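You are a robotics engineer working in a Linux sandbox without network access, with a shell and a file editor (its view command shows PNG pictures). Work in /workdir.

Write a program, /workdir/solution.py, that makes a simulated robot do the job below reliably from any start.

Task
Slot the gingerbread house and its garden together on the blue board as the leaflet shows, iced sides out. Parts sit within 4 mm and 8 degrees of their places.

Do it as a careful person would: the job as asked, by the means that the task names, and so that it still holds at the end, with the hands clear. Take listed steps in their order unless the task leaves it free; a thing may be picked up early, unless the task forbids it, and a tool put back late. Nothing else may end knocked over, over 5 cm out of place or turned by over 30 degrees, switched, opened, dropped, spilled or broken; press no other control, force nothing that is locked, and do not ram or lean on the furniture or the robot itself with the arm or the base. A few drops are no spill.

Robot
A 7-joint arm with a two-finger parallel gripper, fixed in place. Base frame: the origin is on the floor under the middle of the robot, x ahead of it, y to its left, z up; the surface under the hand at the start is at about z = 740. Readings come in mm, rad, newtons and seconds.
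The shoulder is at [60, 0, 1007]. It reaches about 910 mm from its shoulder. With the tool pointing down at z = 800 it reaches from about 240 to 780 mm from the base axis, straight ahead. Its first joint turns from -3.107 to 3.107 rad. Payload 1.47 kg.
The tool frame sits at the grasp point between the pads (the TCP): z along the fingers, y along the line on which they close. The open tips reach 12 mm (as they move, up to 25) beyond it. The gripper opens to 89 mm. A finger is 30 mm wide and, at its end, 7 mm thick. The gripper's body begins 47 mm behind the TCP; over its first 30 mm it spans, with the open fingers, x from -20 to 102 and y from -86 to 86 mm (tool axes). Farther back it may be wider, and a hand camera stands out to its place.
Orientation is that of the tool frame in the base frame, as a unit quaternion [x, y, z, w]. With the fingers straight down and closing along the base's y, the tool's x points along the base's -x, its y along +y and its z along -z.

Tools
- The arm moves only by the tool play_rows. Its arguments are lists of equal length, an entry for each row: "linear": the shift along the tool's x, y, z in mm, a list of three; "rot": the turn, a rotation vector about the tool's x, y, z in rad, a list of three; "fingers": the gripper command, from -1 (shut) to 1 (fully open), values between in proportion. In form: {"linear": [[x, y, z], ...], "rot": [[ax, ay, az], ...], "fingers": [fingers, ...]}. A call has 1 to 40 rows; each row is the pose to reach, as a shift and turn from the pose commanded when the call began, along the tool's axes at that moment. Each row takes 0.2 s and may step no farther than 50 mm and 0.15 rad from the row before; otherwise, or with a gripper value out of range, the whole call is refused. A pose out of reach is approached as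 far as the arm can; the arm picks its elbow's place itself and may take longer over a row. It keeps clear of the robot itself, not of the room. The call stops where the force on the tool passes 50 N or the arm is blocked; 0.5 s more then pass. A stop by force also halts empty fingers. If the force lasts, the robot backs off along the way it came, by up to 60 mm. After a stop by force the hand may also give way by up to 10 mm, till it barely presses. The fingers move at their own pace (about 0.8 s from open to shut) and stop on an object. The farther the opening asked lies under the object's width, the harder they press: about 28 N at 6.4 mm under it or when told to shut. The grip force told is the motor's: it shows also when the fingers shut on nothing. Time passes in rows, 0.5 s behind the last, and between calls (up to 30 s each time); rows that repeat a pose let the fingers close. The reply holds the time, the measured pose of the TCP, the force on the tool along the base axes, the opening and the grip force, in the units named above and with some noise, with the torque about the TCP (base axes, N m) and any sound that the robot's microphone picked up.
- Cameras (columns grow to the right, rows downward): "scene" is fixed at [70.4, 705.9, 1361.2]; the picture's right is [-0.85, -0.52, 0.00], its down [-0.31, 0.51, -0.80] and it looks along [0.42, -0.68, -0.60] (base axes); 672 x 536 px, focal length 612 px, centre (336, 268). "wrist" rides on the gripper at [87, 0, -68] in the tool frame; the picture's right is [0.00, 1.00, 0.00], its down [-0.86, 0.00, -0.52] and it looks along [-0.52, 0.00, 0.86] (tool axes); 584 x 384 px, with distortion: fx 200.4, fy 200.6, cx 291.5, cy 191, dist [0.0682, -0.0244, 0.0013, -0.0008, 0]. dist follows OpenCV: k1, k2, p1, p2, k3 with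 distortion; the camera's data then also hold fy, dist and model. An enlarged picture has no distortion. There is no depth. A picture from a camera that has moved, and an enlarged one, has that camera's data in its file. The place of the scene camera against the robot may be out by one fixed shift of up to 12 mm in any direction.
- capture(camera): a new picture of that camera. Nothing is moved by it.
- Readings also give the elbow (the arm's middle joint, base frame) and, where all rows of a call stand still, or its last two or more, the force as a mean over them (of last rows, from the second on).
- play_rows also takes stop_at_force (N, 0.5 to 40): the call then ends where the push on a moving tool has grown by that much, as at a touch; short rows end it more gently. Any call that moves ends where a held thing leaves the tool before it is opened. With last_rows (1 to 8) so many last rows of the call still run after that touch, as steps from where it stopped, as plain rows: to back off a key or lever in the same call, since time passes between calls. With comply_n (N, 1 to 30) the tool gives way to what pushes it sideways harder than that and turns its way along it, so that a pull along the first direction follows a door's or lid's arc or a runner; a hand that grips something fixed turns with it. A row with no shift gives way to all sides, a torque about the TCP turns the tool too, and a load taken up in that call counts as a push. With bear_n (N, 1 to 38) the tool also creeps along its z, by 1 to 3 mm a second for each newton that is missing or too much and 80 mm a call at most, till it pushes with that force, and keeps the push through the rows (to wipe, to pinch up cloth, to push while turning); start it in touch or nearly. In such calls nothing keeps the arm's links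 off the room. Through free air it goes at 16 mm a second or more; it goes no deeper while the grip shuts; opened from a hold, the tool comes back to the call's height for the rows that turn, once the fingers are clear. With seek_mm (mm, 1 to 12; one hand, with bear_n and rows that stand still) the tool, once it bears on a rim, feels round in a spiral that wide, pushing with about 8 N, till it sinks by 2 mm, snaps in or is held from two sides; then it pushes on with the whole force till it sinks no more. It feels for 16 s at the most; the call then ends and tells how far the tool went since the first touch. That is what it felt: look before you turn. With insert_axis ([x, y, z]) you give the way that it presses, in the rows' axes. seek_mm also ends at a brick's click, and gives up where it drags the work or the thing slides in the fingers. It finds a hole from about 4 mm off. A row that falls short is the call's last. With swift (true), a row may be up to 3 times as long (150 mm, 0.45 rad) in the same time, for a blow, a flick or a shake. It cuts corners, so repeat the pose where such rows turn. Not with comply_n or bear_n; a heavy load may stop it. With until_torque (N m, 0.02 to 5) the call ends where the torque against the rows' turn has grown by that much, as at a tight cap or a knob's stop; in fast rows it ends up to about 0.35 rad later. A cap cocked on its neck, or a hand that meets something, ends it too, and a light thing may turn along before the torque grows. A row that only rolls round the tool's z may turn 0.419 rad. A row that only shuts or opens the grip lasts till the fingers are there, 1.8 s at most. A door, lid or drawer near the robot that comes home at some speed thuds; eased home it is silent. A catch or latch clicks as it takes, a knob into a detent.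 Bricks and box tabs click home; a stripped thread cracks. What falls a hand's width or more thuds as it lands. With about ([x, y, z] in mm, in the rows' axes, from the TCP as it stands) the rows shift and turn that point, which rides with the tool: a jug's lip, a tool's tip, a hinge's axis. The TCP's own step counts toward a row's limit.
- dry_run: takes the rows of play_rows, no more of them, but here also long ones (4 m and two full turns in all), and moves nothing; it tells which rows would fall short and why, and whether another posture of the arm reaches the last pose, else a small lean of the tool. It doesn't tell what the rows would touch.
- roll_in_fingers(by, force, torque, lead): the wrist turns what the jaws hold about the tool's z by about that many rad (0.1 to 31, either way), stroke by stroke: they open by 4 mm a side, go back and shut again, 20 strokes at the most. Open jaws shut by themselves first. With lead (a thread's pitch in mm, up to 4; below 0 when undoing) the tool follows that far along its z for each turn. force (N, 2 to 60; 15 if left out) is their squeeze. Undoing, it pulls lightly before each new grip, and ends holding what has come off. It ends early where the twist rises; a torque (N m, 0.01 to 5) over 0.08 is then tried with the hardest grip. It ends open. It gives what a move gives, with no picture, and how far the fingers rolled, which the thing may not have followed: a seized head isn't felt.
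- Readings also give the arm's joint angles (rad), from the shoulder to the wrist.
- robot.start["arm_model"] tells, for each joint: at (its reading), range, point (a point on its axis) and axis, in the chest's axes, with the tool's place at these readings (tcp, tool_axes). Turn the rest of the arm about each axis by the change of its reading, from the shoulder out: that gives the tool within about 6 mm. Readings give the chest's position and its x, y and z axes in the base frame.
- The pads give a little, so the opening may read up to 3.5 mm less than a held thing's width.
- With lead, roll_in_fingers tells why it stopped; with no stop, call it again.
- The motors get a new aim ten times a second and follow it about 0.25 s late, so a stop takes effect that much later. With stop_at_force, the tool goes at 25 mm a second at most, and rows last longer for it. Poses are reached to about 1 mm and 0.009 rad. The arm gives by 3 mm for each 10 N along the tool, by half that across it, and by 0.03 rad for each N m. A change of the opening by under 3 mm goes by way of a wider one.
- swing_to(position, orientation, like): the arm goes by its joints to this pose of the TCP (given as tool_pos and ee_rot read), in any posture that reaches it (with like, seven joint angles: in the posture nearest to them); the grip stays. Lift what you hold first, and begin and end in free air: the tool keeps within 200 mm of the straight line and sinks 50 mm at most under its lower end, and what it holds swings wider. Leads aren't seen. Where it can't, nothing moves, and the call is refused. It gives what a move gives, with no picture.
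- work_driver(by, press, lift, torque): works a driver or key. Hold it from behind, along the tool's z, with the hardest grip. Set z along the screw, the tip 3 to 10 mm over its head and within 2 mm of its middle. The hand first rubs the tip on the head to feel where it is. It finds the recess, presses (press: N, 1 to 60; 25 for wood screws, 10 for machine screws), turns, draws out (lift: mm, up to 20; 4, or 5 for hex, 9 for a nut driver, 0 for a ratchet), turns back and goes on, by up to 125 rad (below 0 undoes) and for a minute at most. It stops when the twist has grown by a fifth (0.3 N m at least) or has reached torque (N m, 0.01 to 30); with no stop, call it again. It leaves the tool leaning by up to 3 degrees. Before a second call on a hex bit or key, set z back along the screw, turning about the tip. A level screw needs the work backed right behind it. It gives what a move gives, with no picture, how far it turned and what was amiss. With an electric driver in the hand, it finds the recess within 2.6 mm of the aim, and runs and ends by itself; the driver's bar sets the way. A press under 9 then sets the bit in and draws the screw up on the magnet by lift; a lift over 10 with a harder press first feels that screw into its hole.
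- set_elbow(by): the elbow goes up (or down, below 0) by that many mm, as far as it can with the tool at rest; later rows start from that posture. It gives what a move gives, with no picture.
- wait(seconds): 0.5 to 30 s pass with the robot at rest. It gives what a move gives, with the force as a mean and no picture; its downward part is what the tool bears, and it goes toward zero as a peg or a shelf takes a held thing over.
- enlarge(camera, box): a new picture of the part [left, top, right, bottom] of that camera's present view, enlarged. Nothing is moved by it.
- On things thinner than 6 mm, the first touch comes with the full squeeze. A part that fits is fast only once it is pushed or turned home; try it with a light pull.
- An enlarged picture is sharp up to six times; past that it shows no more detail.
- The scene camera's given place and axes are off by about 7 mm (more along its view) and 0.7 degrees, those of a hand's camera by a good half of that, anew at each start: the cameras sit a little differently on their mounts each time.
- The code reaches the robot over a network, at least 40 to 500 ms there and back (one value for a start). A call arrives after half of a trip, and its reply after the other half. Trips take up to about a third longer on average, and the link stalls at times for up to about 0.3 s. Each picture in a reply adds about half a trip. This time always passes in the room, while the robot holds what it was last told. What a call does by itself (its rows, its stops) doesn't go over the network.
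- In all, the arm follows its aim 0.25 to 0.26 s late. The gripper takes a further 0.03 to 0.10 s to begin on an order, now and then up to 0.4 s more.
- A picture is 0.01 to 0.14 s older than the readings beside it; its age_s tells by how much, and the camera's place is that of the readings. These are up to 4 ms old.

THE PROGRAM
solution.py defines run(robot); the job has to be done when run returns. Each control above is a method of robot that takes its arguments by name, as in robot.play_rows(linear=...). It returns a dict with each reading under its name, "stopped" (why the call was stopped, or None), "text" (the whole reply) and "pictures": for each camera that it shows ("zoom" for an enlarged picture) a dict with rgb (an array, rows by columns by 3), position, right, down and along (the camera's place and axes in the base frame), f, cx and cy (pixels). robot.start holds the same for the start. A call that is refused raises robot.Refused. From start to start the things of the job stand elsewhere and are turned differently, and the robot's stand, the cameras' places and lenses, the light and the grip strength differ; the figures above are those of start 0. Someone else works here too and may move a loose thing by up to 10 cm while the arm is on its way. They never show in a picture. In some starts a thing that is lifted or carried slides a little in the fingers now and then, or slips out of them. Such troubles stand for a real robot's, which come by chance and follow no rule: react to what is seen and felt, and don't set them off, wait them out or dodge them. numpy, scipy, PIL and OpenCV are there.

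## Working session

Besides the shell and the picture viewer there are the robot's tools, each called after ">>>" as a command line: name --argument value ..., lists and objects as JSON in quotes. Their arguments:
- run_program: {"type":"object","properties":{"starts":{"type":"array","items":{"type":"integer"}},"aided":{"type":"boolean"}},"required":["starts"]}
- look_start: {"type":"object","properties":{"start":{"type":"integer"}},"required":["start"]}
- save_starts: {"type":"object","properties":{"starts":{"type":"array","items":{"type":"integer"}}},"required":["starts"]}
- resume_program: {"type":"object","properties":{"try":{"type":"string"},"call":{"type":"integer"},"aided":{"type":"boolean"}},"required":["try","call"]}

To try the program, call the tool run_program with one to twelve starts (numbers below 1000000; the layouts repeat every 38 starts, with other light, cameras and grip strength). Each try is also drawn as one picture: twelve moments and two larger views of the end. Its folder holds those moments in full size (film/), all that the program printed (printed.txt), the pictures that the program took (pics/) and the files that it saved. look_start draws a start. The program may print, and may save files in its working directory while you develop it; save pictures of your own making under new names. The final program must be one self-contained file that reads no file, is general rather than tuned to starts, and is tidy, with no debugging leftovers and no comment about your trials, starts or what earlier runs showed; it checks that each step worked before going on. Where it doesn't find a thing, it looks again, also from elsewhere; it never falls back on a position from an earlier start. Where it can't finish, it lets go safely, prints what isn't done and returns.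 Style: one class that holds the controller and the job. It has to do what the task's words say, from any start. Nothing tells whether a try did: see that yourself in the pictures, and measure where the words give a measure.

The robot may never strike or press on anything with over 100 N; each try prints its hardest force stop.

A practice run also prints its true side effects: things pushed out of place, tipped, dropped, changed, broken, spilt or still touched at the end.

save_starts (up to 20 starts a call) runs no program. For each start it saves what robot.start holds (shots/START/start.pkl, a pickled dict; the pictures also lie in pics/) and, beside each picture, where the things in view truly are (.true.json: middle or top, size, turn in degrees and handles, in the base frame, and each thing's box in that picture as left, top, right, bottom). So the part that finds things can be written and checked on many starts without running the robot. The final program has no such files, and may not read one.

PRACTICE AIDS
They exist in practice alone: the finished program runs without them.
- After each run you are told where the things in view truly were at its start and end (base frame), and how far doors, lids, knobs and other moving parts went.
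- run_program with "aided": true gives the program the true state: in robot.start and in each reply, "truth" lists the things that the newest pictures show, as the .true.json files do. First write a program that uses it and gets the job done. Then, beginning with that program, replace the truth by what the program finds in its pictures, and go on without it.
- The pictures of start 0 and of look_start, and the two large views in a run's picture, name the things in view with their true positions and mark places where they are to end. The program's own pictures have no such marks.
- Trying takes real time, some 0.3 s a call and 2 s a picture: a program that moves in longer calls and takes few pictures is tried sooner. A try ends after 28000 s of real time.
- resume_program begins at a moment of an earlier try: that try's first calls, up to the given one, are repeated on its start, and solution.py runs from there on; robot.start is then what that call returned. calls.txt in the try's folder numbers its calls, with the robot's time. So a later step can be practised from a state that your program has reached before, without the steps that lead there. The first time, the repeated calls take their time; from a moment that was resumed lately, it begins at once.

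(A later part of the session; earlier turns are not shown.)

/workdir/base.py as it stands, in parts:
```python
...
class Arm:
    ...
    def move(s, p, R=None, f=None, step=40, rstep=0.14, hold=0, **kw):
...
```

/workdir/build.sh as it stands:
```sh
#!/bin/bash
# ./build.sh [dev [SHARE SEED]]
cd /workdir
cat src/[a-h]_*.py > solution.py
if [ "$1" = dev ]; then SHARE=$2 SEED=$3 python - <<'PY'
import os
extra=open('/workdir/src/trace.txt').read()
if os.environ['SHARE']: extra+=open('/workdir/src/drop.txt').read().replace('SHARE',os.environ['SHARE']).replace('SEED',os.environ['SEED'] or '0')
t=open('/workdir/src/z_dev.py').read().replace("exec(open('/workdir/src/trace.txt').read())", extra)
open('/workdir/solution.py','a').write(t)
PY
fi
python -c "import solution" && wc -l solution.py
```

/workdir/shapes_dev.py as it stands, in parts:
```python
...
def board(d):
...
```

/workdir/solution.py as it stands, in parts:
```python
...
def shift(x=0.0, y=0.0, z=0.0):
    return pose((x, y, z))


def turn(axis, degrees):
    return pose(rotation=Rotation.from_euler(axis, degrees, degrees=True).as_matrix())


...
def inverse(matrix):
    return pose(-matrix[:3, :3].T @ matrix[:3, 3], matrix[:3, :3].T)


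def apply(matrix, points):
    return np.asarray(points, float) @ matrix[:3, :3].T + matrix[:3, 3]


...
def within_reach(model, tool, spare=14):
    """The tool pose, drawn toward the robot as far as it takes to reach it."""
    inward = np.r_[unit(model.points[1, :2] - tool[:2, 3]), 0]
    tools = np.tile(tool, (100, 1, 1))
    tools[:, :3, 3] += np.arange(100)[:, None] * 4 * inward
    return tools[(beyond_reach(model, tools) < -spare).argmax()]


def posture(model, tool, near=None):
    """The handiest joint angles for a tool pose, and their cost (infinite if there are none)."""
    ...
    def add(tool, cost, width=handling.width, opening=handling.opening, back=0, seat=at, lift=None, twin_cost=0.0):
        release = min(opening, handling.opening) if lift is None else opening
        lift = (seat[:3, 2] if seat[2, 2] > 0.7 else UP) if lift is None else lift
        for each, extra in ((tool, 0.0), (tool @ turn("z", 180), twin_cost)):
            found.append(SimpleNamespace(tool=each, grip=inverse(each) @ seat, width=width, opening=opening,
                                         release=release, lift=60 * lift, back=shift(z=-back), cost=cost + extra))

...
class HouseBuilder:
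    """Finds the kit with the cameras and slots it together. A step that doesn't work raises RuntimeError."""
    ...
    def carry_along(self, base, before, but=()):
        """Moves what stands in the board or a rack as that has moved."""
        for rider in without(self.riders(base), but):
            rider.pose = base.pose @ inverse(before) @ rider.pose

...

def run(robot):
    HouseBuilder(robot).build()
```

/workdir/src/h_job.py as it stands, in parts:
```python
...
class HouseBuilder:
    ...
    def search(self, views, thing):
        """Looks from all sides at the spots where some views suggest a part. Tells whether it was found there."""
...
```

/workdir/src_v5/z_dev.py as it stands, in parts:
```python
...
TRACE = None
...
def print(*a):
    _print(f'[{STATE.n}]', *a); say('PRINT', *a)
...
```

```bash
cd /workdir; sed -i "s/for name in ('get_bearings', 'calibrate',/for name in ('get_bearings', 'calibrate', 'calibrate_tripod',/" src/trace.txt; ./build.sh dev; cat brief.sh
```

```text
2070 solution.py
#!/bin/bash
# brief.sh RUN [from to]: short story of a run
grep -E "DROP|PRINT|  plan |fit_plate|STOPPED|REFUSED|icing|misfit False|Traceback" runs/$1/trace.txt | awk -v a=${2:-0} -v b=${3:-9999} '{n=substr($0,2)+0; if(n>=a&&n<=b)print}' | sed -E 's/ +/ /g; s/\[ /[/g; s/ [0-9]+s\]/]/; s/stopped in row [0-9]+: //; s/; the commanded pose is now the measured one//; s/the force on the tool changed by as much as was asked/touch/; s/play_rows //' | cut -c1-150
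```

>>> run_program --starts '[85,76,78,79,80,82,83,86,87,89]' --aided true

```text
start 85: the program ran to its end; ended at 1150 s after 576 calls; force stops 0; side effects: none; picture: runs/034_start85/film.png
truly, at the start (base frame, mm): house board middle [376.0, -54.0, 754.0], turned 4.0 degrees; gingerbread side wall middle [427.0, 167.0, 784.0], turned -92.0 degrees; gingerbread gable middle [544.0, 162.0, 800.0], turned -92.0 degrees; gingerbread roof panel middle [436.0, 433.0, 753.0], turned 124.0 degrees; striped lollipop middle [548.0, -80.0, 748.0], turned -51.0 degrees; gingerbread side wall middle [484.0, 165.0, 784.0], turned -92.0 degrees; gingerbread gable middle [605.0, 160.0, 800.0], turned -92.0 degrees; gingerbread roof panel middle [455.0, -542.0, 753.0], turned -91.0 degrees; striped lollipop middle [717.0, -327.0, 748.0], turned 139.0 degrees; chimney ridge middle [526.0, -319.0, 784.0], turned -100.0 degrees; biscuit door middle [479.0, -257.0, 775.0], turned -100.0 degrees; gingerbread fence middle [465.0, -339.0, 770.0], turned -100.0 degrees; short tree half middle [592.0, -290.0, 780.0], turned -100.0 degrees; tall tree half middle [579.0, -369.0, 792.0], turned -100.0 degrees; biscuit rack middle [517.0, 163.0, 751.0], turned -92.0 degrees; leaflet middle [856.0, 3.0, 873.0], turned -94.0 degrees
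truly, at the end (base frame, mm): house board middle [376.0, -54.0, 754.0], turned 4.0 degrees; gingerbread side wall middle [305.0, -37.0, 786.0], turned -86.0 degrees; gingerbread gable middle [348.0, -73.0, 802.0], turned 4.0 degrees; gingerbread roof panel middle [299.0, -38.0, 840.0], turned 4.0 degrees; striped lollipop middle [315.0, -127.0, 786.0], turned -144.0 degrees; gingerbread side wall middle [385.0, -32.0, 786.0], turned 94.0 degrees; gingerbread gable middle [342.0, 6.0, 802.0], turned -176.0 degrees; gingerbread roof panel middle [391.0, -30.0, 840.0], turned 4.0 degrees; striped lollipop middle [387.0, -121.0, 786.0], turned 65.0 degrees; chimney ridge middle [346.0, -33.0, 866.0], turned 94.0 degrees; gingerbread fence middle [457.0, -114.0, 772.0], turned 4.0 degrees; short tree half middle [459.0, -13.0, 782.0], turned -176.0 degrees; tall tree half middle [459.0, -12.0, 794.0], turned 94.0 degrees; biscuit rack middle [522.0, 163.0, 751.0], turned -92.0 degrees
[205] Part 7: the fingers didn't shut on the roof
[214] Part 7: the roof isn't where it was
[261] Part 7: the roof slipped out of the fingers
[283] Part 7: the roof slipped out of the fingers
[576] The house and its garden stand.

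start 76: the program ran to its end; ended at 692 s after 398 calls; force stops 0; side effects: none; picture: runs/034_start76/film.png
truly, at the start (base frame, mm): house board middle [583.0, 97.0, 754.0], turned -90.0 degrees; gingerbread side wall middle [475.0, 346.0, 784.0], turned -93.0 degrees; gingerbread gable middle [591.0, 339.0, 800.0], turned -93.0 degrees; gingerbread roof panel middle [318.0, 260.0, 753.0], turned -144.0 degrees; striped lollipop middle [362.0, 86.0, 748.0], turned 49.0 degrees; gingerbread side wall middle [531.0, 342.0, 784.0], turned -93.0 degrees; gingerbread gable middle [652.0, 335.0, 800.0], turned -93.0 degrees; gingerbread roof panel middle [517.0, -364.0, 753.0], turned 126.0 degrees; striped lollipop middle [406.0, -36.0, 748.0], turned -145.0 degrees; chimney ridge middle [485.0, -180.0, 784.0], turned -83.0 degrees; biscuit door middle [422.0, -134.0, 775.0], turned -83.0 degrees; gingerbread fence middle [432.0, -217.0, 770.0], turned -83.0 degrees; short tree half middle [540.0, -134.0, 780.0], turned -83.0 degrees; tall tree half middle [549.0, -213.0, 792.0], turned -83.0 degrees; biscuit rack middle [564.0, 340.0, 751.0], turned -93.0 degrees; biscuit rack middle [518.0, -176.0, 753.0], turned -83.0 degrees
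truly, at the end (base frame, mm): house board middle [583.0, 97.0, 754.0], turned -90.0 degrees; gingerbread side wall middle [605.0, 167.0, 786.0], turned 180.0 degrees; gingerbread gable middle [565.0, 128.0, 802.0], turned -90.0 degrees; gingerbread roof panel middle [604.0, 82.0, 840.0], turned -90.0 degrees; striped lollipop middle [515.0, 90.0, 786.0], turned 150.0 degrees; gingerbread side wall middle [604.0, 87.0, 786.0], turned 0.0 degrees; gingerbread gable middle [645.0, 128.0, 802.0], turned 90.0 degrees; gingerbread roof panel middle [604.0, 174.0, 840.0], turned 90.0 degrees; striped lollipop middle [513.0, 163.0, 786.0], turned 122.0 degrees; chimney ridge middle [605.0, 128.0, 866.0], turned 0.0 degrees; biscuit door middle [557.0, 127.0, 777.0], turned -92.0 degrees; gingerbread fence middle [517.0, 22.0, 772.0], turned -91.0 degrees; short tree half middle [618.0, 11.0, 782.0], turned 90.0 degrees; tall tree half middle [618.0, 11.0, 794.0], turned 180.0 degrees; biscuit rack middle [564.0, 340.0, 751.0], turned -93.0 degrees; biscuit rack middle [518.0, -176.0, 753.0], turned -83.0 degrees
[398] The house and its garden stand.

start 78: the program ran to its end; ended at 1037 s after 549 calls; force stops 0; side effects: none; picture: runs/034_start78/film.png
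truly, at the start (base frame, mm): house board middle [476.0, -27.0, 754.0], turned -15.0 degrees; gingerbread side wall middle [474.0, 291.0, 784.0], turned -118.0 degrees; gingerbread gable middle [577.0, 235.0, 800.0], turned -118.0 degrees; gingerbread roof panel middle [592.0, 456.0, 753.0], turned -110.0 degrees; striped lollipop middle [694.0, 80.0, 748.0], turned -65.0 degrees; gingerbread side wall middle [524.0, 264.0, 784.0], turned -118.0 degrees; gingerbread gable middle [631.0, 207.0, 800.0], turned -118.0 degrees; gingerbread roof panel middle [518.0, -495.0, 753.0], turned -125.0 degrees; striped lollipop middle [373.0, -222.0, 748.0], turned -72.0 degrees; chimney ridge middle [540.0, -268.0, 784.0], turned -92.0 degrees; biscuit door middle [484.0, -213.0, 775.0], turned -92.0 degrees; gingerbread fence middle [482.0, -296.0, 770.0], turned -92.0 degrees; short tree half middle [601.0, -230.0, 780.0], turned -92.0 degrees; tall tree half middle [598.0, -310.0, 792.0], turned -92.0 degrees; biscuit rack middle [553.0, 248.0, 751.0], turned -118.0 degrees
truly, at the end (base frame, mm): house board middle [476.0, -27.0, 754.0], turned -15.0 degrees; gingerbread side wall middle [415.0, 12.0, 786.0], turned -105.0 degrees; gingerbread gable middle [442.0, -37.0, 802.0], turned -15.0 degrees; gingerbread roof panel middle [408.0, 14.0, 840.0], turned -16.0 degrees; striped lollipop middle [464.0, -94.0, 786.0], turned 149.0 degrees; gingerbread side wall middle [492.0, -9.0, 786.0], turned 75.0 degrees; gingerbread gable middle [464.0, 41.0, 802.0], turned 165.0 degrees; gingerbread roof panel middle [497.0, -10.0, 840.0], turned -16.0 degrees; striped lollipop middle [395.0, -75.0, 786.0], turned -165.0 degrees; chimney ridge middle [454.0, 3.0, 866.0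], turned 74.0 degrees; biscuit door middle [441.0, -45.0, 777.0], turned -15.0 degrees; gingerbread fence middle [532.0, -111.0, 772.0], turned -15.0 degrees; short tree half middle [568.0, -15.0, 782.0], turned 165.0 degrees; tall tree half middle [568.0, -15.0, 794.0], turned -105.0 degrees; biscuit rack middle [573.0, -269.0, 753.0], turned -92.0 degrees; leaflet middle [850.0, -8.0, 873.0], turned -91.0 degrees
[116] Part 4: the gable slipped out of the fingers
[225] Part 7: the roof isn't where it was
[366] Part 10: the tall tree slipped out of the fingers
[549] The house and its garden stand.

start 79: the program ran to its end; ended at 808 s after 397 calls; force stops 0; side effects: none; picture: runs/034_start79/film.png
truly, at the start (base frame, mm): house board middle [528.0, -48.0, 754.0], turned 17.0 degrees; gingerbread side wall middle [448.0, 182.0, 784.0], turned -87.0 degrees; gingerbread gable middle [565.0, 188.0, 800.0], turned -87.0 degrees; gingerbread roof panel middle [800.0, 307.0, 753.0], turned 87.0 degrees; striped lollipop middle [707.0, -505.0, 748.0], turned -148.0 degrees; gingerbread side wall middle [505.0, 185.0, 784.0], turned -87.0 degrees; gingerbread gable middle [626.0, 191.0, 800.0], turned -87.0 degrees; gingerbread roof panel middle [496.0, -525.0, 753.0], turned 46.0 degrees; striped lollipop middle [788.0, -170.0, 748.0], turned -122.0 degrees; chimney ridge middle [540.0, -285.0, 784.0], turned -102.0 degrees; biscuit door middle [495.0, -221.0, 775.0], turned -102.0 degrees; gingerbread fence middle [478.0, -302.0, 770.0], turned -102.0 degrees; short tree half middle [607.0, -258.0, 780.0], turned -102.0 degrees; tall tree half middle [590.0, -336.0, 792.0], turned -102.0 degrees; biscuit rack middle [538.0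, 187.0, 751.0], turned -87.0 degrees
truly, at the end (base frame, mm): house board middle [528.0, -48.0, 754.0], turned 17.0 degrees; gingerbread side wall middle [455.0, -47.0, 786.0], turned -73.0 degrees; gingerbread gable middle [505.0, -73.0, 802.0], turned 17.0 degrees; gingerbread roof panel middle [449.0, -48.0, 840.0], turned -163.0 degrees; striped lollipop middle [484.0, -132.0, 786.0], turned 138.0 degrees; gingerbread side wall middle [531.0, -24.0, 786.0], turned 107.0 degrees; gingerbread gable middle [482.0, 3.0, 802.0], turned -163.0 degrees; gingerbread roof panel middle [538.0, -22.0, 840.0], turned -163.0 degrees; striped lollipop middle [553.0, -110.0, 786.0], turned 168.0 degrees; chimney ridge middle [493.0, -35.0, 866.0], turned 107.0 degrees; biscuit door middle [507.0, -82.0, 777.0], turned 17.0 degrees; gingerbread fence middle [620.0, -88.0, 772.0], turned 17.0 degrees; short tree half middle [601.0, 11.0, 782.0], turned -163.0 degrees; tall tree half middle [601.0, 11.0, 794.0], turned 107.0 degrees; biscuit rack middle [572.0, -292.0, 753.0], turned -102.0 degrees; biscuit rack middle [538.0, 187.0, 751.0], turned -87.0 degrees
[397] The house and its garden stand.

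start 80: the program ran to its end; ended at 783 s after 397 calls; force stops 0; side effects: none; picture: runs/034_start80/film.png
truly, at the start (base frame, mm): house board middle [540.0, -50.0, 754.0], turned -90.0 degrees; gingerbread side wall middle [473.0, 195.0, 784.0], turned -72.0 degrees; gingerbread gable middle [585.0, 231.0, 800.0], turned -72.0 degrees; gingerbread roof panel middle [366.0, 236.0, 753.0], turned 2.0 degrees; striped lollipop middle [393.0, -74.0, 748.0], turned -78.0 degrees; gingerbread side wall middle [528.0, 212.0, 784.0], turned -72.0 degrees; gingerbread gable middle [643.0, 250.0, 800.0], turned -72.0 degrees; gingerbread roof panel middle [523.0, -531.0, 753.0], turned 101.0 degrees; striped lollipop middle [685.0, -187.0, 748.0], turned 151.0 degrees; chimney ridge middle [521.0, -283.0, 784.0], turned -93.0 degrees; biscuit door middle [467.0, -227.0, 775.0], turned -93.0 degrees; gingerbread fence middle [462.0, -310.0, 770.0], turned -93.0 degrees; short tree half middle [583.0, -247.0, 780.0], turned -93.0 degrees; tall tree half middle [579.0, -326.0, 792.0], turned -93.0 degrees; biscuit rack middle [554.0, -285.0, 753.0], turned -93.0 degrees
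truly, at the end (base frame, mm): house board middle [540.0, -50.0, 754.0], turned -90.0 degrees; gingerbread side wall middle [562.0, 20.0, 786.0], turned -180.0 degrees; gingerbread gable middle [522.0, -19.0, 802.0], turned -90.0 degrees; gingerbread roof panel middle [563.0, -66.0, 840.0], turned 90.0 degrees; striped lollipop middle [472.0, 16.0, 786.0], turned 119.0 degrees; gingerbread side wall middle [562.0, -60.0, 786.0], turned 0.0 degrees; gingerbread gable middle [602.0, -19.0, 802.0], turned 90.0 degrees; gingerbread roof panel middle [561.0, 27.0, 840.0], turned -90.0 degrees; striped lollipop middle [472.0, -56.0, 786.0], turned 152.0 degrees; chimney ridge middle [563.0, -19.0, 866.0], turned -180.0 degrees; biscuit door middle [514.0, -21.0, 777.0], turned -91.0 degrees; gingerbread fence middle [474.0, -126.0, 772.0], turned -91.0 degrees; short tree half middle [575.0, -136.0, 782.0], turned 90.0 degrees; tall tree half middle [575.0, -136.0, 794.0], turned 1.0 degrees; biscuit rack middle [559.0, 222.0, 751.0], turned -72.0 degrees; biscuit rack middle [553.0, -285.0, 753.0], turned -93.0 degrees
[396] The house and its garden stand.

start 82: the program ran to its end; ended at 727 s after 417 calls; force stops 0; side effects: none; picture: runs/034_start82/film.png
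truly, at the start (base frame, mm): house board middle [414.0, -79.0, 754.0], turned 15.0 degrees; gingerbread side wall middle [404.0, 166.0, 784.0], turned -87.0 degrees; gingerbread gable middle [521.0, 172.0, 800.0], turned -87.0 degrees; gingerbread roof panel middle [589.0, 338.0, 753.0], turned -101.0 degrees; striped lollipop middle [706.0, -381.0, 748.0], turned -145.0 degrees; gingerbread side wall middle [461.0, 169.0, 784.0], turned -87.0 degrees; gingerbread gable middle [582.0, 175.0, 800.0], turned -87.0 degrees; gingerbread roof panel middle [320.0, -396.0, 753.0], turned -72.0 degrees; striped lollipop middle [498.0, -405.0, 748.0], turned -95.0 degrees; chimney ridge middle [519.0, -295.0, 784.0], turned -90.0 degrees; biscuit door middle [462.0, -242.0, 775.0], turned -90.0 degrees; gingerbread fence middle [462.0, -325.0, 770.0], turned -90.0 degrees; short tree half middle [579.0, -255.0, 780.0], turned -90.0 degrees; tall tree half middle [579.0, -335.0, 792.0], turned -90.0 degrees; biscuit rack middle [494.0, 171.0, 751.0], turned -87.0 degrees
truly, at the end (base frame, mm): house board middle [414.0, -79.0, 754.0], turned 15.0 degrees; gingerbread side wall middle [340.0, -76.0, 786.0], turned -75.0 degrees; gingerbread gable middle [389.0, -104.0, 802.0], turned 15.0 degrees; gingerbread roof panel middle [423.0, -55.0, 840.0], turned 15.0 degrees; striped lollipop middle [437.0, -143.0, 786.0], turned -106.0 degrees; gingerbread side wall middle [418.0, -56.0, 786.0], turned 105.0 degrees; gingerbread gable middle [368.0, -28.0, 802.0], turned -165.0 degrees; gingerbread roof panel middle [334.0, -78.0, 840.0], turned -165.0 degrees; striped lollipop middle [366.0, -162.0, 786.0], turned -137.0 degrees; chimney ridge middle [378.0, -65.0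, 866.0], turned 105.0 degrees; biscuit door middle [391.0, -111.0, 777.0], turned 14.0 degrees; gingerbread fence middle [504.0, -123.0, 772.0], turned 15.0 degrees; short tree half middle [488.0, -24.0, 782.0], turned -165.0 degrees; tall tree half middle [488.0, -24.0, 794.0], turned 105.0 degrees; biscuit rack middle [494.0, 170.0, 751.0], turned -87.0 degrees; biscuit rack middle [553.0, -295.0, 753.0], turned -90.0 degrees
[417] The house and its garden stand.

start 83: the program ran to its end; ended at 807 s after 437 calls; force stops 0; side effects: none; picture: runs/034_start83/film.png
truly, at the start (base frame, mm): house board middle [513.0, -26.0, 754.0], turned -4.0 degrees; gingerbread side wall middle [472.0, 209.0, 784.0], turned -103.0 degrees; gingerbread gable middle [587.0, 184.0, 800.0], turned -103.0 degrees; gingerbread roof panel middle [461.0, 450.0, 753.0], turned 6.0 degrees; striped lollipop middle [388.0, -246.0, 748.0], turned -171.0 degrees; gingerbread side wall middle [528.0, 197.0, 784.0], turned -103.0 degrees; gingerbread gable middle [646.0, 170.0, 800.0], turned -103.0 degrees; gingerbread roof panel middle [520.0, -440.0, 753.0], turned 83.0 degrees; striped lollipop middle [686.0, -244.0, 748.0], turned -96.0 degrees; chimney ridge middle [508.0, -248.0, 784.0], turned -87.0 degrees; biscuit door middle [448.0, -198.0, 775.0], turned -87.0 degrees; gingerbread fence middle [452.0, -281.0, 770.0], turned -87.0 degrees; short tree half middle [566.0, -205.0, 780.0], turned -87.0 degrees; tall tree half middle [570.0, -285.0, 792.0], turned -87.0 degrees; biscuit rack middle [560.0, 189.0, 751.0], turned -103.0 degrees; leaflet middle [831.0, 12.0, 873.0], turned -81.0 degrees
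truly, at the end (base frame, mm): house board middle [513.0, -26.0, 754.0], turned -4.0 degrees; gingerbread side wall middle [445.0, 1.0, 786.0], turned -94.0 degrees; gingerbread gable middle [483.0, -42.0, 802.0], turned -4.0 degrees; gingerbread roof panel middle [439.0, 1.0, 840.0], turned 177.0 degrees; striped lollipop middle [444.0, -89.0, 786.0], turned -154.0 degrees; gingerbread side wall middle [525.0, -4.0, 786.0], turned 86.0 degrees; gingerbread gable middle [488.0, 39.0, 802.0], turned 176.0 degrees; gingerbread roof panel middle [531.0, -4.0, 840.0], turned 177.0 degrees; striped lollipop middle [516.0, -93.0, 786.0], turned -87.0 degrees; chimney ridge middle [485.0, -1.0, 866.0], turned 87.0 degrees; biscuit door middle [481.0, -51.0, 777.0], turned -4.0 degrees; gingerbread fence middle [585.0, -97.0, 772.0], turned -4.0 degrees; short tree half middle [602.0, 3.0, 782.0], turned 176.0 degrees; tall tree half middle [602.0, 2.0, 794.0], turned 85.0 degrees; biscuit rack middle [541.0, -246.0, 753.0], turned -87.0 degrees; biscuit rack middle [560.0, 189.0, 751.0], turned -103.0 degrees
[322] Part 11: the lollipop isn't where it was
[437] The house and its garden stand.

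start 86: the program ran to its end; ended at 794 s after 405 calls; force stops 0; side effects: none; picture: runs/034_start86/film.png
truly, at the start (base frame, mm): house board middle [510.0, -60.0, 754.0], turned -23.0 degrees; gingerbread side wall middle [613.0, 212.0, 784.0], turned -92.0 degrees; gingerbread gable middle [730.0, 207.0, 800.0], turned -92.0 degrees; gingerbread roof panel middle [528.0, 416.0, 753.0], turned -58.0 degrees; striped lollipop middle [701.0, -92.0, 748.0], turned 175.0 degrees; gingerbread side wall middle [670.0, 210.0, 784.0], turned -92.0 degrees; gingerbread gable middle [791.0, 204.0, 800.0], turned -92.0 degrees; gingerbread roof panel middle [620.0, -551.0, 753.0], turned -140.0 degrees; striped lollipop middle [733.0, -263.0, 752.0], turned -155.0 degrees; chimney ridge middle [598.0, -312.0, 784.0], turned -103.0 degrees; biscuit door middle [555.0, -247.0, 775.0], turned -103.0 degrees; gingerbread fence middle [536.0, -328.0, 770.0], turned -103.0 degrees; short tree half middle [666.0, -287.0, 780.0], turned -103.0 degrees; tall tree half middle [647.0, -364.0, 792.0], turned -103.0 degrees; biscuit rack middle [630.0, -319.0, 753.0], turned -103.0 degrees
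truly, at the end (base frame, mm): house board middle [510.0, -60.0, 754.0], turned -23.0 degrees; gingerbread side wall middle [456.0, -11.0, 786.0], turned -113.0 degrees; gingerbread gable middle [477.0, -64.0, 802.0], turned -23.0 degrees; gingerbread roof panel middle [536.0, -45.0, 840.0], turned 157.0 degrees; striped lollipop middle [423.0, -96.0, 786.0], turned -175.0 degrees; gingerbread side wall middle [529.0, -43.0, 786.0], turned 67.0 degrees; gingerbread gable middle [509.0, 9.0, 802.0], turned 157.0 degrees; gingerbread roof panel middle [451.0, -9.0, 840.0], turned -23.0 degrees; striped lollipop middle [489.0, -125.0, 786.0], turned -143.0 degrees; chimney ridge middle [493.0, -28.0, 866.0], turned 67.0 degrees; biscuit door middle [472.0, -72.0, 777.0], turned -23.0 degrees; gingerbread fence middle [554.0, -151.0, 772.0], turned -23.0 degrees; short tree half middle [604.0, -62.0, 782.0], turned 157.0 degrees; tall tree half middle [604.0, -62.0, 794.0], turned 66.0 degrees; biscuit rack middle [631.0, -319.0, 753.0], turned -103.0 degrees
[405] The house and its garden stand.

start 87: the program ran to its end; ended at 968 s after 568 calls; force stops 0; side effects: none; picture: runs/034_start87/film.png
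truly, at the start (base frame, mm): house board middle [441.0, -4.0, 754.0], turned -21.0 degrees; gingerbread side wall middle [504.0, 224.0, 784.0], turned -85.0 degrees; gingerbread gable middle [620.0, 235.0, 800.0], turned -85.0 degrees; gingerbread roof panel middle [527.0, 420.0, 753.0], turned -91.0 degrees; striped lollipop middle [653.0, -107.0, 748.0], turned -60.0 degrees; gingerbread side wall middle [561.0, 229.0, 784.0], turned -85.0 degrees; gingerbread gable middle [681.0, 240.0, 800.0], turned -85.0 degrees; gingerbread roof panel middle [530.0, -381.0, 753.0], turned -90.0 degrees; striped lollipop middle [575.0, -467.0, 748.0], turned -112.0 degrees; chimney ridge middle [562.0, -235.0, 784.0], turned -94.0 degrees; biscuit door middle [509.0, -179.0, 775.0], turned -94.0 degrees; gingerbread fence middle [503.0, -261.0, 770.0], turned -94.0 degrees; short tree half middle [624.0, -199.0, 780.0], turned -94.0 degrees; tall tree half middle [619.0, -279.0, 792.0], turned -94.0 degrees; biscuit rack middle [595.0, -237.0, 753.0], turned -94.0 degrees
truly, at the end (base frame, mm): house board middle [441.0, -4.0, 754.0], turned -21.0 degrees; gingerbread side wall middle [384.0, 42.0, 786.0], turned -111.0 degrees; gingerbread gable middle [408.0, -9.0, 802.0], turned -21.0 degrees; gingerbread roof panel middle [379.0, 45.0, 840.0], turned -21.0 degrees; striped lollipop middle [355.0, -44.0, 786.0], turned -170.0 degrees; gingerbread side wall middle [459.0, 13.0, 786.0], turned 69.0 degrees; gingerbread gable middle [436.0, 65.0, 802.0], turned 159.0 degrees; gingerbread roof panel middle [465.0, 11.0, 840.0], turned 159.0 degrees; striped lollipop middle [422.0, -70.0, 786.0], turned -140.0 degrees; chimney ridge middle [422.0, 29.0, 866.0],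 turned 69.0 degrees; biscuit door middle [404.0, -18.0, 777.0], turned -21.0 degrees; gingerbread fence middle [489.0, -93.0, 772.0], turned -21.0 degrees; short tree half middle [534.0, -3.0, 782.0], turned 159.0 degrees; tall tree half middle [534.0, -3.0, 794.0], turned 68.0 degrees; biscuit rack middle [595.0, -237.0, 753.0], turned -94.0 degrees
[63] Part 2: the wall slipped out of the fingers
[159] Part 3: the gable slipped out of the fingers
[567] The house and its garden stand.

start 89: the program ran to its end; ended at 808 s after 421 calls; force stops 0; side effects: none; picture: runs/034_start89/film.png
truly, at the start (base frame, mm): house board middle [525.0, -89.0, 754.0], turned -98.0 degrees; gingerbread side wall middle [462.0, 145.0, 784.0], turned -90.0 degrees; gingerbread gable middle [579.0, 145.0, 800.0], turned -90.0 degrees; gingerbread roof panel middle [465.0, 343.0, 753.0], turned 147.0 degrees; striped lollipop middle [729.0, -413.0, 748.0], turned 65.0 degrees; gingerbread side wall middle [519.0, 145.0, 784.0], turned -90.0 degrees; gingerbread gable middle [640.0, 145.0, 800.0], turned -90.0 degrees; gingerbread roof panel middle [617.0, -519.0, 753.0], turned -176.0 degrees; striped lollipop middle [391.0, -280.0, 748.0], turned -84.0 degrees; chimney ridge middle [526.0, -366.0, 784.0], turned -90.0 degrees; biscuit door middle [469.0, -312.0, 775.0], turned -90.0 degrees; gingerbread fence middle [468.0, -395.0, 770.0], turned -90.0 degrees; short tree half middle [586.0, -326.0, 780.0], turned -90.0 degrees; tall tree half middle [585.0, -406.0, 792.0], turned -90.0 degrees; biscuit rack middle [552.0, 145.0, 751.0], turned -90.0 degrees; biscuit rack middle [559.0, -366.0, 753.0], turned -90.0 degrees
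truly, at the end (base frame, mm): house board middle [525.0, -89.0, 754.0], turned -98.0 degrees; gingerbread side wall middle [556.0, -22.0, 786.0], turned 173.0 degrees; gingerbread gable middle [511.0, -57.0, 802.0], turned -98.0 degrees; gingerbread roof panel middle [557.0, -16.0, 840.0], turned 82.0 degrees; striped lollipop middle [456.0, -86.0, 786.0], turned 38.0 degrees; gingerbread side wall middle [545.0, -102.0, 786.0], turned -7.0 degrees; gingerbread gable middle [590.0, -67.0, 802.0], turned 82.0 degrees; gingerbread roof panel middle [544.0, -108.0, 840.0], turned 82.0 degrees; striped lollipop middle [468.0, -14.0, 786.0], turned 23.0 degrees; chimney ridge middle [551.0, -62.0, 866.0], turned 171.0 degrees; biscuit door middle [503.0, -55.0, 777.0], turned -98.0 degrees; gingerbread fence middle [450.0, -155.0, 772.0], turned -98.0 degrees; short tree half middle [548.0, -178.0, 782.0], turned 82.0 degrees; tall tree half middle [548.0, -179.0, 794.0], turned -8.0 degrees; biscuit rack middle [552.0, 145.0, 751.0], turned -90.0 degrees; leaflet middle [841.0, -131.0, 873.0], turned -92.0 degrees
[421] The house and its garden stand.
```

```bash
cd /workdir; ./brief.sh 034_start85 150 330
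```

```text
[154] STOPPED: touch; the commanded pose now lies on the row's line, as far along as the tool got | [350.8, -106.6, 789.5] [-0.8, 0.3, -0.9] 30.0
[161] icing door 0.197 468 expected True
[164] plan 0.0 to board w 7 open 21 back 0.0 at [0. -0. 52.] lean 0 0
[181] STOPPED: touch; the commanded pose now lies on the row's line, as far along as the tool got | [345.7, -31.7, 896.7] [-1.2, 0.6, 0.2] 6.9
[196] plan 3.4 to board w 21 open 33 back 0.0 at [4. -0. 40.] lean 34 0
[205] PRINT Part 7: the fingers didn't shut on the roof
[214] PRINT Part 7: the roof isn't where it was
[247] fit_plate [486. 392. 762.16] sup 0.94 merit 469 truth-fit [-0.2 -0.2 0.3]
[253] plan 3.5 to board w 21 open 33 back 0.0 at [-0. 0. 40.] lean 23 18
[261] STOPPED: the held thing left the tool | [494.9, 404.4, 946.8] [-0.6, 0.1, 2.3] 0.0
[261] PRINT Part 7: the roof slipped out of the fingers
[274] plan 3.4 to board w 21 open 33 back 0.0 at [4. -1. 40.] lean 35 9
[283] swing_to STOPPED: the held thing left the tool | [329.6, -7.3, 1003.2] [-0.1, -3.4, 2.1] 0.0
[283] PRINT Part 7: the roof slipped out of the fingers
[311] fit_plate [384. 122. 774.16] sup 0.89 merit 304 truth-fit [-0.9 0.2 -0. ]
[317] plan 16.2 to [344. 377.] w 7 open 17 back 0.0 at [-49. -36. 4.] lean 61 32
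```

View /workdir/runs/034_start85/film.png

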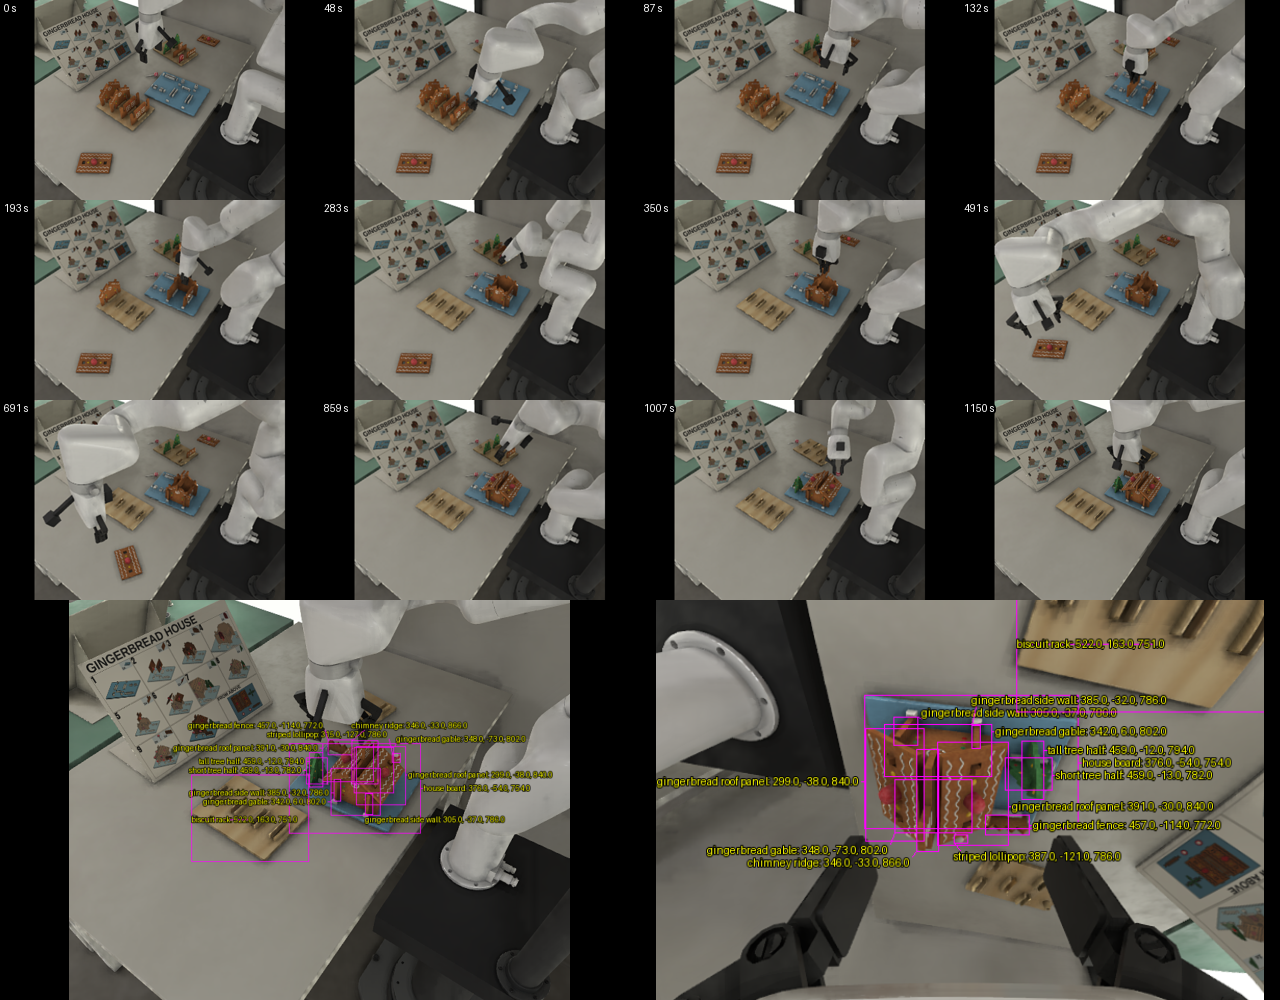

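```bash
cd /workdir; cat t21.py; python t21.py 034_start85 196 206 roof; python t21.py 034_start85 253 262 roof;  python t21.py 034_start85 274 284 roof
```

```text
from t17 import *
L=load(sys.argv[1]); a,b=int(sys.argv[2]),int(sys.argv[3]); name=sys.argv[4] if len(sys.argv)>4 else None
for c in L['calls']:
    if a<=c['n']<=b:
        r=c['reply']; s=''
        if 'tool_pos' in r:
            T=pose(r['tool_pos'],Rotation.from_quat(r['ee_rot']).as_matrix()); P=apply(T,HAND_CORNERS)
            s=f"{T[:3,3]} lean {lean(T):.0f} y {P[:,1].min():.0f} {P[:,1].max():.0f} F {r['ft_force']} w {r['grip_width']} {r['gripper_force']} {r['stopped'] or ''}"
        t=[(x['centre'],x.get('yaw'),x.get('tilt')) for x in r.get('truth') or [] if name and name in x['name']]
        print(c['n'],round(r.get('time',0)),c['name'],s[:170],t or '')
196 0 enlarge  [([436.0, 433.0, 753.0], 124.0, 0), ([455.0, -542.0, 753.0], -91.0, 0)]
197 394 swing_to [439.  431.3 961. ] lean 34 y 236 466 F [-0.1, -0.3, 0.2] w 88.9 0.1  [([436.0, 433.0, 753.0], 124.0, 0), ([455.0, -542.0, 753.0], -91.0, 0)]
198 395 play_rows [438.9 431.3 960.9] lean 34 y 236 466 F [-0.1, -0.5, -0.5] w 33.0 0.0  [([436.0, 433.0, 753.0], 124.0, 0), ([455.0, -542.0, 753.0], -91.0, 0)]
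199 397 play_rows [439.  433.4 840.4] lean 34 y 238 468 F [0.2, 0.5, 0.7] w 33.0 0.0  [([436.0, 433.0, 753.0], 124.0, 0), ([455.0, -542.0, 753.0], -91.0, 0)]
200 399 wait [439.3 433.3 840.6] lean 34 y 238 468 F [0.0, -0.9, 0.3] w 33.0 0.0  [([436.0, 433.0, 753.0], 124.0, 0), ([455.0, -542.0, 753.0], -91.0, 0)]
201 0 enlarge  [([436.0, 433.0, 753.0], 124.0, 0), ([455.0, -542.0, 753.0], -91.0, 0)]
202 404 play_rows [437.9 430.3 778.9] lean 34 y 237 465 F [-0.1, -0.2, -0.4] w 33.0 0.1  [([494.0, 400.0, 753.0], 121.0, 0), ([455.0, -542.0, 753.0], -91.0, 0)]
203 405 play_rows [438.  430.3 779. ] lean 34 y 237 465 F [0.2, 0.3, -0.3] w 0.0 17.8  [([494.0, 400.0, 753.0], 121.0, 0), ([455.0, -542.0, 753.0], -91.0, 0)]
204 407 play_rows [438.  430.3 779. ] lean 34 y 237 465 F [-0.7, -0.6, -0.8] w 32.8 0.0  [([494.0, 400.0, 753.0], 121.0, 0), ([455.0, -542.0, 753.0], -91.0, 0)]
205 410 play_rows [438.7 430.6 947.6] lean 34 y 237 465 F [-0.2, 0.4, -0.3] w 32.8 0.1  [([494.0, 400.0, 753.0], 121.0, 0), ([455.0, -542.0, 753.0], -91.0, 0)]
206 412 play_rows [438.8 431.1 947.5] lean 34 y 237 466 F [-0.8, -0.5, 1.3] w 88.6 0.1  [([494.0, 400.0, 753.0], 121.0, 0), ([455.0, -542.0, 753.0], -91.0, 0)]
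253 0 enlarge  [([494.0, 400.0, 753.0], 121.0, 0), ([455.0, -542.0, 753.0], -91.0, 0)]
254 505 swing_to [493.6 400.8 960.8] lean 23 y 240 426 F [-0.3, -0.7, -0.8] w 88.6 0.2  [([494.0, 400.0, 753.0], 121.0, 0), ([455.0, -542.0, 753.0], -91.0, 0)]
255 507 play_rows [493.5 400.8 960.6] lean 23 y 240 426 F [0.5, -0.7, 0.5] w 32.8 0.1  [([494.0, 400.0, 753.0], 121.0, 0), ([455.0, -542.0, 753.0], -91.0, 0)]
256 509 play_rows [493.9 399.1 839.7] lean 23 y 239 424 F [0.1, -0.1, -0.1] w 32.8 0.1  [([494.0, 400.0, 753.0], 121.0, 0), ([455.0, -542.0, 753.0], -91.0, 0)]
257 510 wait [493.9 399.2 840. ] lean 23 y 239 424 F [0.5, 0.0, 0.0] w 32.8 0.0  [([494.0, 400.0, 753.0], 121.0, 0), ([455.0, -542.0, 753.0], -91.0, 0)]
258 0 enlarge  [([494.0, 400.0, 753.0], 121.0, 0), ([455.0, -542.0, 753.0], -91.0, 0)]
259 515 play_rows [494.2 400.2 778.7] lean 23 y 240 425 F [0.0, -0.1, -0.1] w 32.8 0.0  [([494.0, 400.0, 753.0], 121.0, 0), ([455.0, -542.0, 753.0], -91.0, 0)]
260 516 play_rows [494.3 400.2 778.9] lean 23 y 240 425 F [0.1, 0.2, -0.2] w 20.4 22.3  [([494.0, 400.0, 753.0], 121.0, 0), ([455.0, -542.0, 753.0], -91.0, 0)]
261 519 play_rows [494.9 404.4 946.8] lean 24 y 242 430 F [-0.6, 0.1, 2.3] w 0.0 18.0 stopped in row 11: the held thing left the tool; the commanded pose is now the measured one [([496.0, 399.0, 753.0], 127.0, 0), ([455.0, -542.0, 753.0], -91.0, 0)]
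262 521 play_rows [494.1 403.7 943.7] lean 24 y 243 429 F [-1.2, -0.1, -0.4] w 88.2 0.1  [([496.0, 399.0, 753.0], 127.0, 0), ([455.0, -542.0, 753.0], -91.0, 0)]
274 0 enlarge  [([496.0, 399.0, 753.0], 127.0, 0), ([455.0, -542.0, 753.0], -91.0, 0)]
275 560 swing_to [497.8 396.4 961. ] lean 35 y 188 430 F [0.5, -0.1, -0.2] w 88.2 0.0  [([496.0, 399.0, 753.0], 127.0, 0), ([455.0, -542.0, 753.0], -91.0, 0)]
276 562 play_rows [497.4 396.2 960.5] lean 35 y 188 430 F [-0.2, -0.4, -0.6] w 33.2 0.1  [([496.0, 399.0, 753.0], 127.0, 0), ([455.0, -542.0, 753.0], -91.0, 0)]
277 564 play_rows [495.5 398.2 839.8] lean 35 y 190 432 F [-0.1, 0.2, 0.1] w 33.2 0.1  [([496.0, 399.0, 753.0], 127.0, 0), ([455.0, -542.0, 753.0], -91.0, 0)]
278 565 wait [495.4 398.  839.8] lean 35 y 190 432 F [0.4, 0.0, -0.1] w 33.2 0.0  [([496.0, 399.0, 753.0], 127.0, 0), ([455.0, -542.0, 753.0], -91.0, 0)]
279 0 enlarge  [([496.0, 399.0, 753.0], 127.0, 0), ([455.0, -542.0, 753.0], -91.0, 0)]
280 570 play_rows [498.  394.8 779.4] lean 34 y 188 428 F [0.1, 0.1, -0.3] w 33.2 0.0  [([496.0, 399.0, 753.0], 127.0, 0), ([455.0, -542.0, 753.0], -91.0, 0)]
281 571 play_rows [497.8 394.8 779.4] lean 34 y 189 428 F [-0.7, 0.0, -0.4] w 20.0 22.1  [([496.0, 399.0, 753.0], 127.0, 0), ([455.0, -542.0, 753.0], -91.0, 0)]
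282 574 play_rows [496.  398.7 960. ] lean 34 y 193 432 F [0.2, -0.3, -0.8] w 20.0 21.8  [([494.0, 403.0, 933.0], 126.0, 0), ([455.0, -542.0, 753.0], -91.0, 0)]
283 577 swing_to [ 329.6   -7.3 1003.2] lean 10 y -114 54 F [-0.1, -3.4, 2.1] w 0.0 17.2 the held thing left the tool; the commanded pose is now the measured one [([389.0, 132.0, 753.0], 163.0, 151), ([455.0, -542.0, 753.0], -91.0, 0)]
284 579 play_rows [ 330.9   -5.9 1002. ] lean 10 y -112 55 F [-0.8, 0.3, -0.1] w 88.8 0.1  [([389.0, 132.0, 753.0], 163.0, 151), ([455.0, -542.0, 753.0], -91.0, 0)]
```

```bash
cd /workdir; cat > t34.py <<'E'
import re,glob,collections
st=collections.defaultdict(lambda:[0,0])
for f in sorted(glob.glob('runs/0[2-9][0-9]_*/trace.txt')):
    L=open(f).read().split('\n')
    cur=None; last=None
    for l in L:
        m=re.search(r'plan [\d.]+ to (.*) w ([\d.]+) open (\d+) back (\S+) at .* lean (\d+) (\d+)',l)
        if m: last=m
        m=re.search(r'\] +pick (.*)$',l)
        if m and last:
            kind=m.group(1).strip(); lean=int(last.group(5))
            cur=(kind, 'rescue' if last.group(1)!='board' else 'lean%d'%(lean//12*12)); st[cur][0]+=1
        if 'DROP' in l: cur=None
        if 'PRINT' in l and 'slipped' in l and cur: st[cur][1]+=1; cur=None
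for k in sorted(st): print(k,st[k])
E
python t34.py
```

```text
('door', 'lean12') [2, 0]
('door', 'lean24') [57, 0]
('door', 'rescue') [37, 0]
('fence', 'lean0') [36, 0]
('fence', 'lean12') [1, 0]
('gable', 'lean0') [114, 6]
('gable', 'lean12') [7, 0]
('gable', 'lean24') [1, 0]
('gable', 'rescue') [7, 0]
('lollipop', 'lean12') [1, 0]
('lollipop', 'lean24') [21, 0]
('lollipop', 'lean36') [55, 0]
('lollipop', 'lean48') [8, 0]
('lollipop', 'rescue') [21, 0]
('ridge', 'lean0') [53, 0]
('ridge', 'rescue') [8, 2]
('roof', 'lean0') [22, 0]
('roof', 'lean12') [68, 3]
('roof', 'lean24') [26, 1]
('roof', 'rescue') [12, 1]
('short tree', 'lean0') [45, 0]
('tall tree', 'lean0') [53, 1]
('tall tree', 'rescue') [3, 0]
('wall', 'lean0') [122, 6]
('wall', 'lean12') [1, 0]
('wall', 'rescue') [14, 0]
```

```bash
cd /workdir; cat src/drop.txt; cat > src/move.txt <<'E'
_chance = np.random.default_rng(int(time.time()))
def fake_move(self, base):
    d = _chance.uniform(25, 100); a = _chance.uniform(0, 360); yaw = _chance.uniform(-15, 15)
    before = base.pose
    base.pose = shift(*apply(turn('z', a), (d, 0, 0))) @ base.pose @ turn('z', yaw)
    self.carry_along(base, before)
    print('FAKE MOVE', base.kind, round(d), round(yaw))
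_done = set()
_fetch = HouseBuilder.fetch
def fetch(self, step):
    if step in (1, 5) and ('r', step) not in _done:
        _done.add(('r', step))
        fake_move(self, next(t for t in self.things if t.kind == ('wall rack' if step < 4 else 'garden rack')))
    plan = _fetch(self, step)
    if step in (0, 3, 7) and ('b', step) not in _done:
        _done.add(('b', step))
        before = self.board.pose
        fake_move(self, self.board)
        change = self.board.pose @ inverse(before)
        plan.goal = change @ plan.goal
        top = within_reach(self.model, change @ plan.put.top)
        plan.put.top, plan.put.joints = top, posture(self.model, top, plan.put.joints)[0]
    return plan
HouseBuilder.fetch = fetch
E
./build.sh dev; python - <<'E'
s=open('/workdir/solution.py').read()
s=s.replace("def run(robot):\n    global TRACE", open('/workdir/src/move.txt').read()+"def run(robot):\n    global TRACE")
open('/workdir/solution.py','w').write(s)
E
python -c "import solution"; grep -c FAKE solution.py
```

```text
DROPS = SimpleNamespace(done=set(), chance=None, share=SHARE)
_slot_in = HouseBuilder.slot_in
def slot_in(self, plan):
    if DROPS.chance is None:
        DROPS.chance = np.random.default_rng(int(self.robot.start['pictures']['scene']['rgb'].sum()) + SEED)
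    step, chance = len(self.placed), DROPS.chance
    if plan.base is self.board and step not in DROPS.done:
        DROPS.done.add(step)
        if chance.random() < DROPS.share * (0.3 if step < 4 else 1):
            phase = chance.choice(['lift', 'swing', 'swing', 'top', 'down'])
            drift = np.zeros(3)
            if phase == 'lift':
                self.come_down(shift(z=chance.uniform(0, 70)) @ self.source.put.hover); drift = 12 * UP
            elif phase == 'swing':
                joints = self.joints + chance.uniform(0.15, 0.8) * (plan.put.joints - self.joints)
                self.swing(forward(self.model, joints)[0][0], joints); drift = 25 * unit((plan.put.top - self.tool)[:3, 3]) * (1, 1, 0)
            else:
                self.swing(plan.put.top, plan.put.joints)
                if phase == 'down': self.come_down(shift(z=chance.uniform(10, 50)) @ plan.put.hover)
            say('DROP', self.held.kind, phase, self.tool[:3, 3])
            rows = [(self.aim[:3, :3].T @ drift * k).tolist() for k in (1, 2, 3)]
            self.opening = self.source.width + 9
            self.robot.play_rows(linear=rows, rot=[[0, 0, 0]] * 3, fingers=[2 * self.opening / WIDEST - 1] * 3)
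            self.note(self.robot.wait(seconds=1))
    return _slot_in(self, plan)
HouseBuilder.slot_in = slot_in
2070 solution.py
1
```

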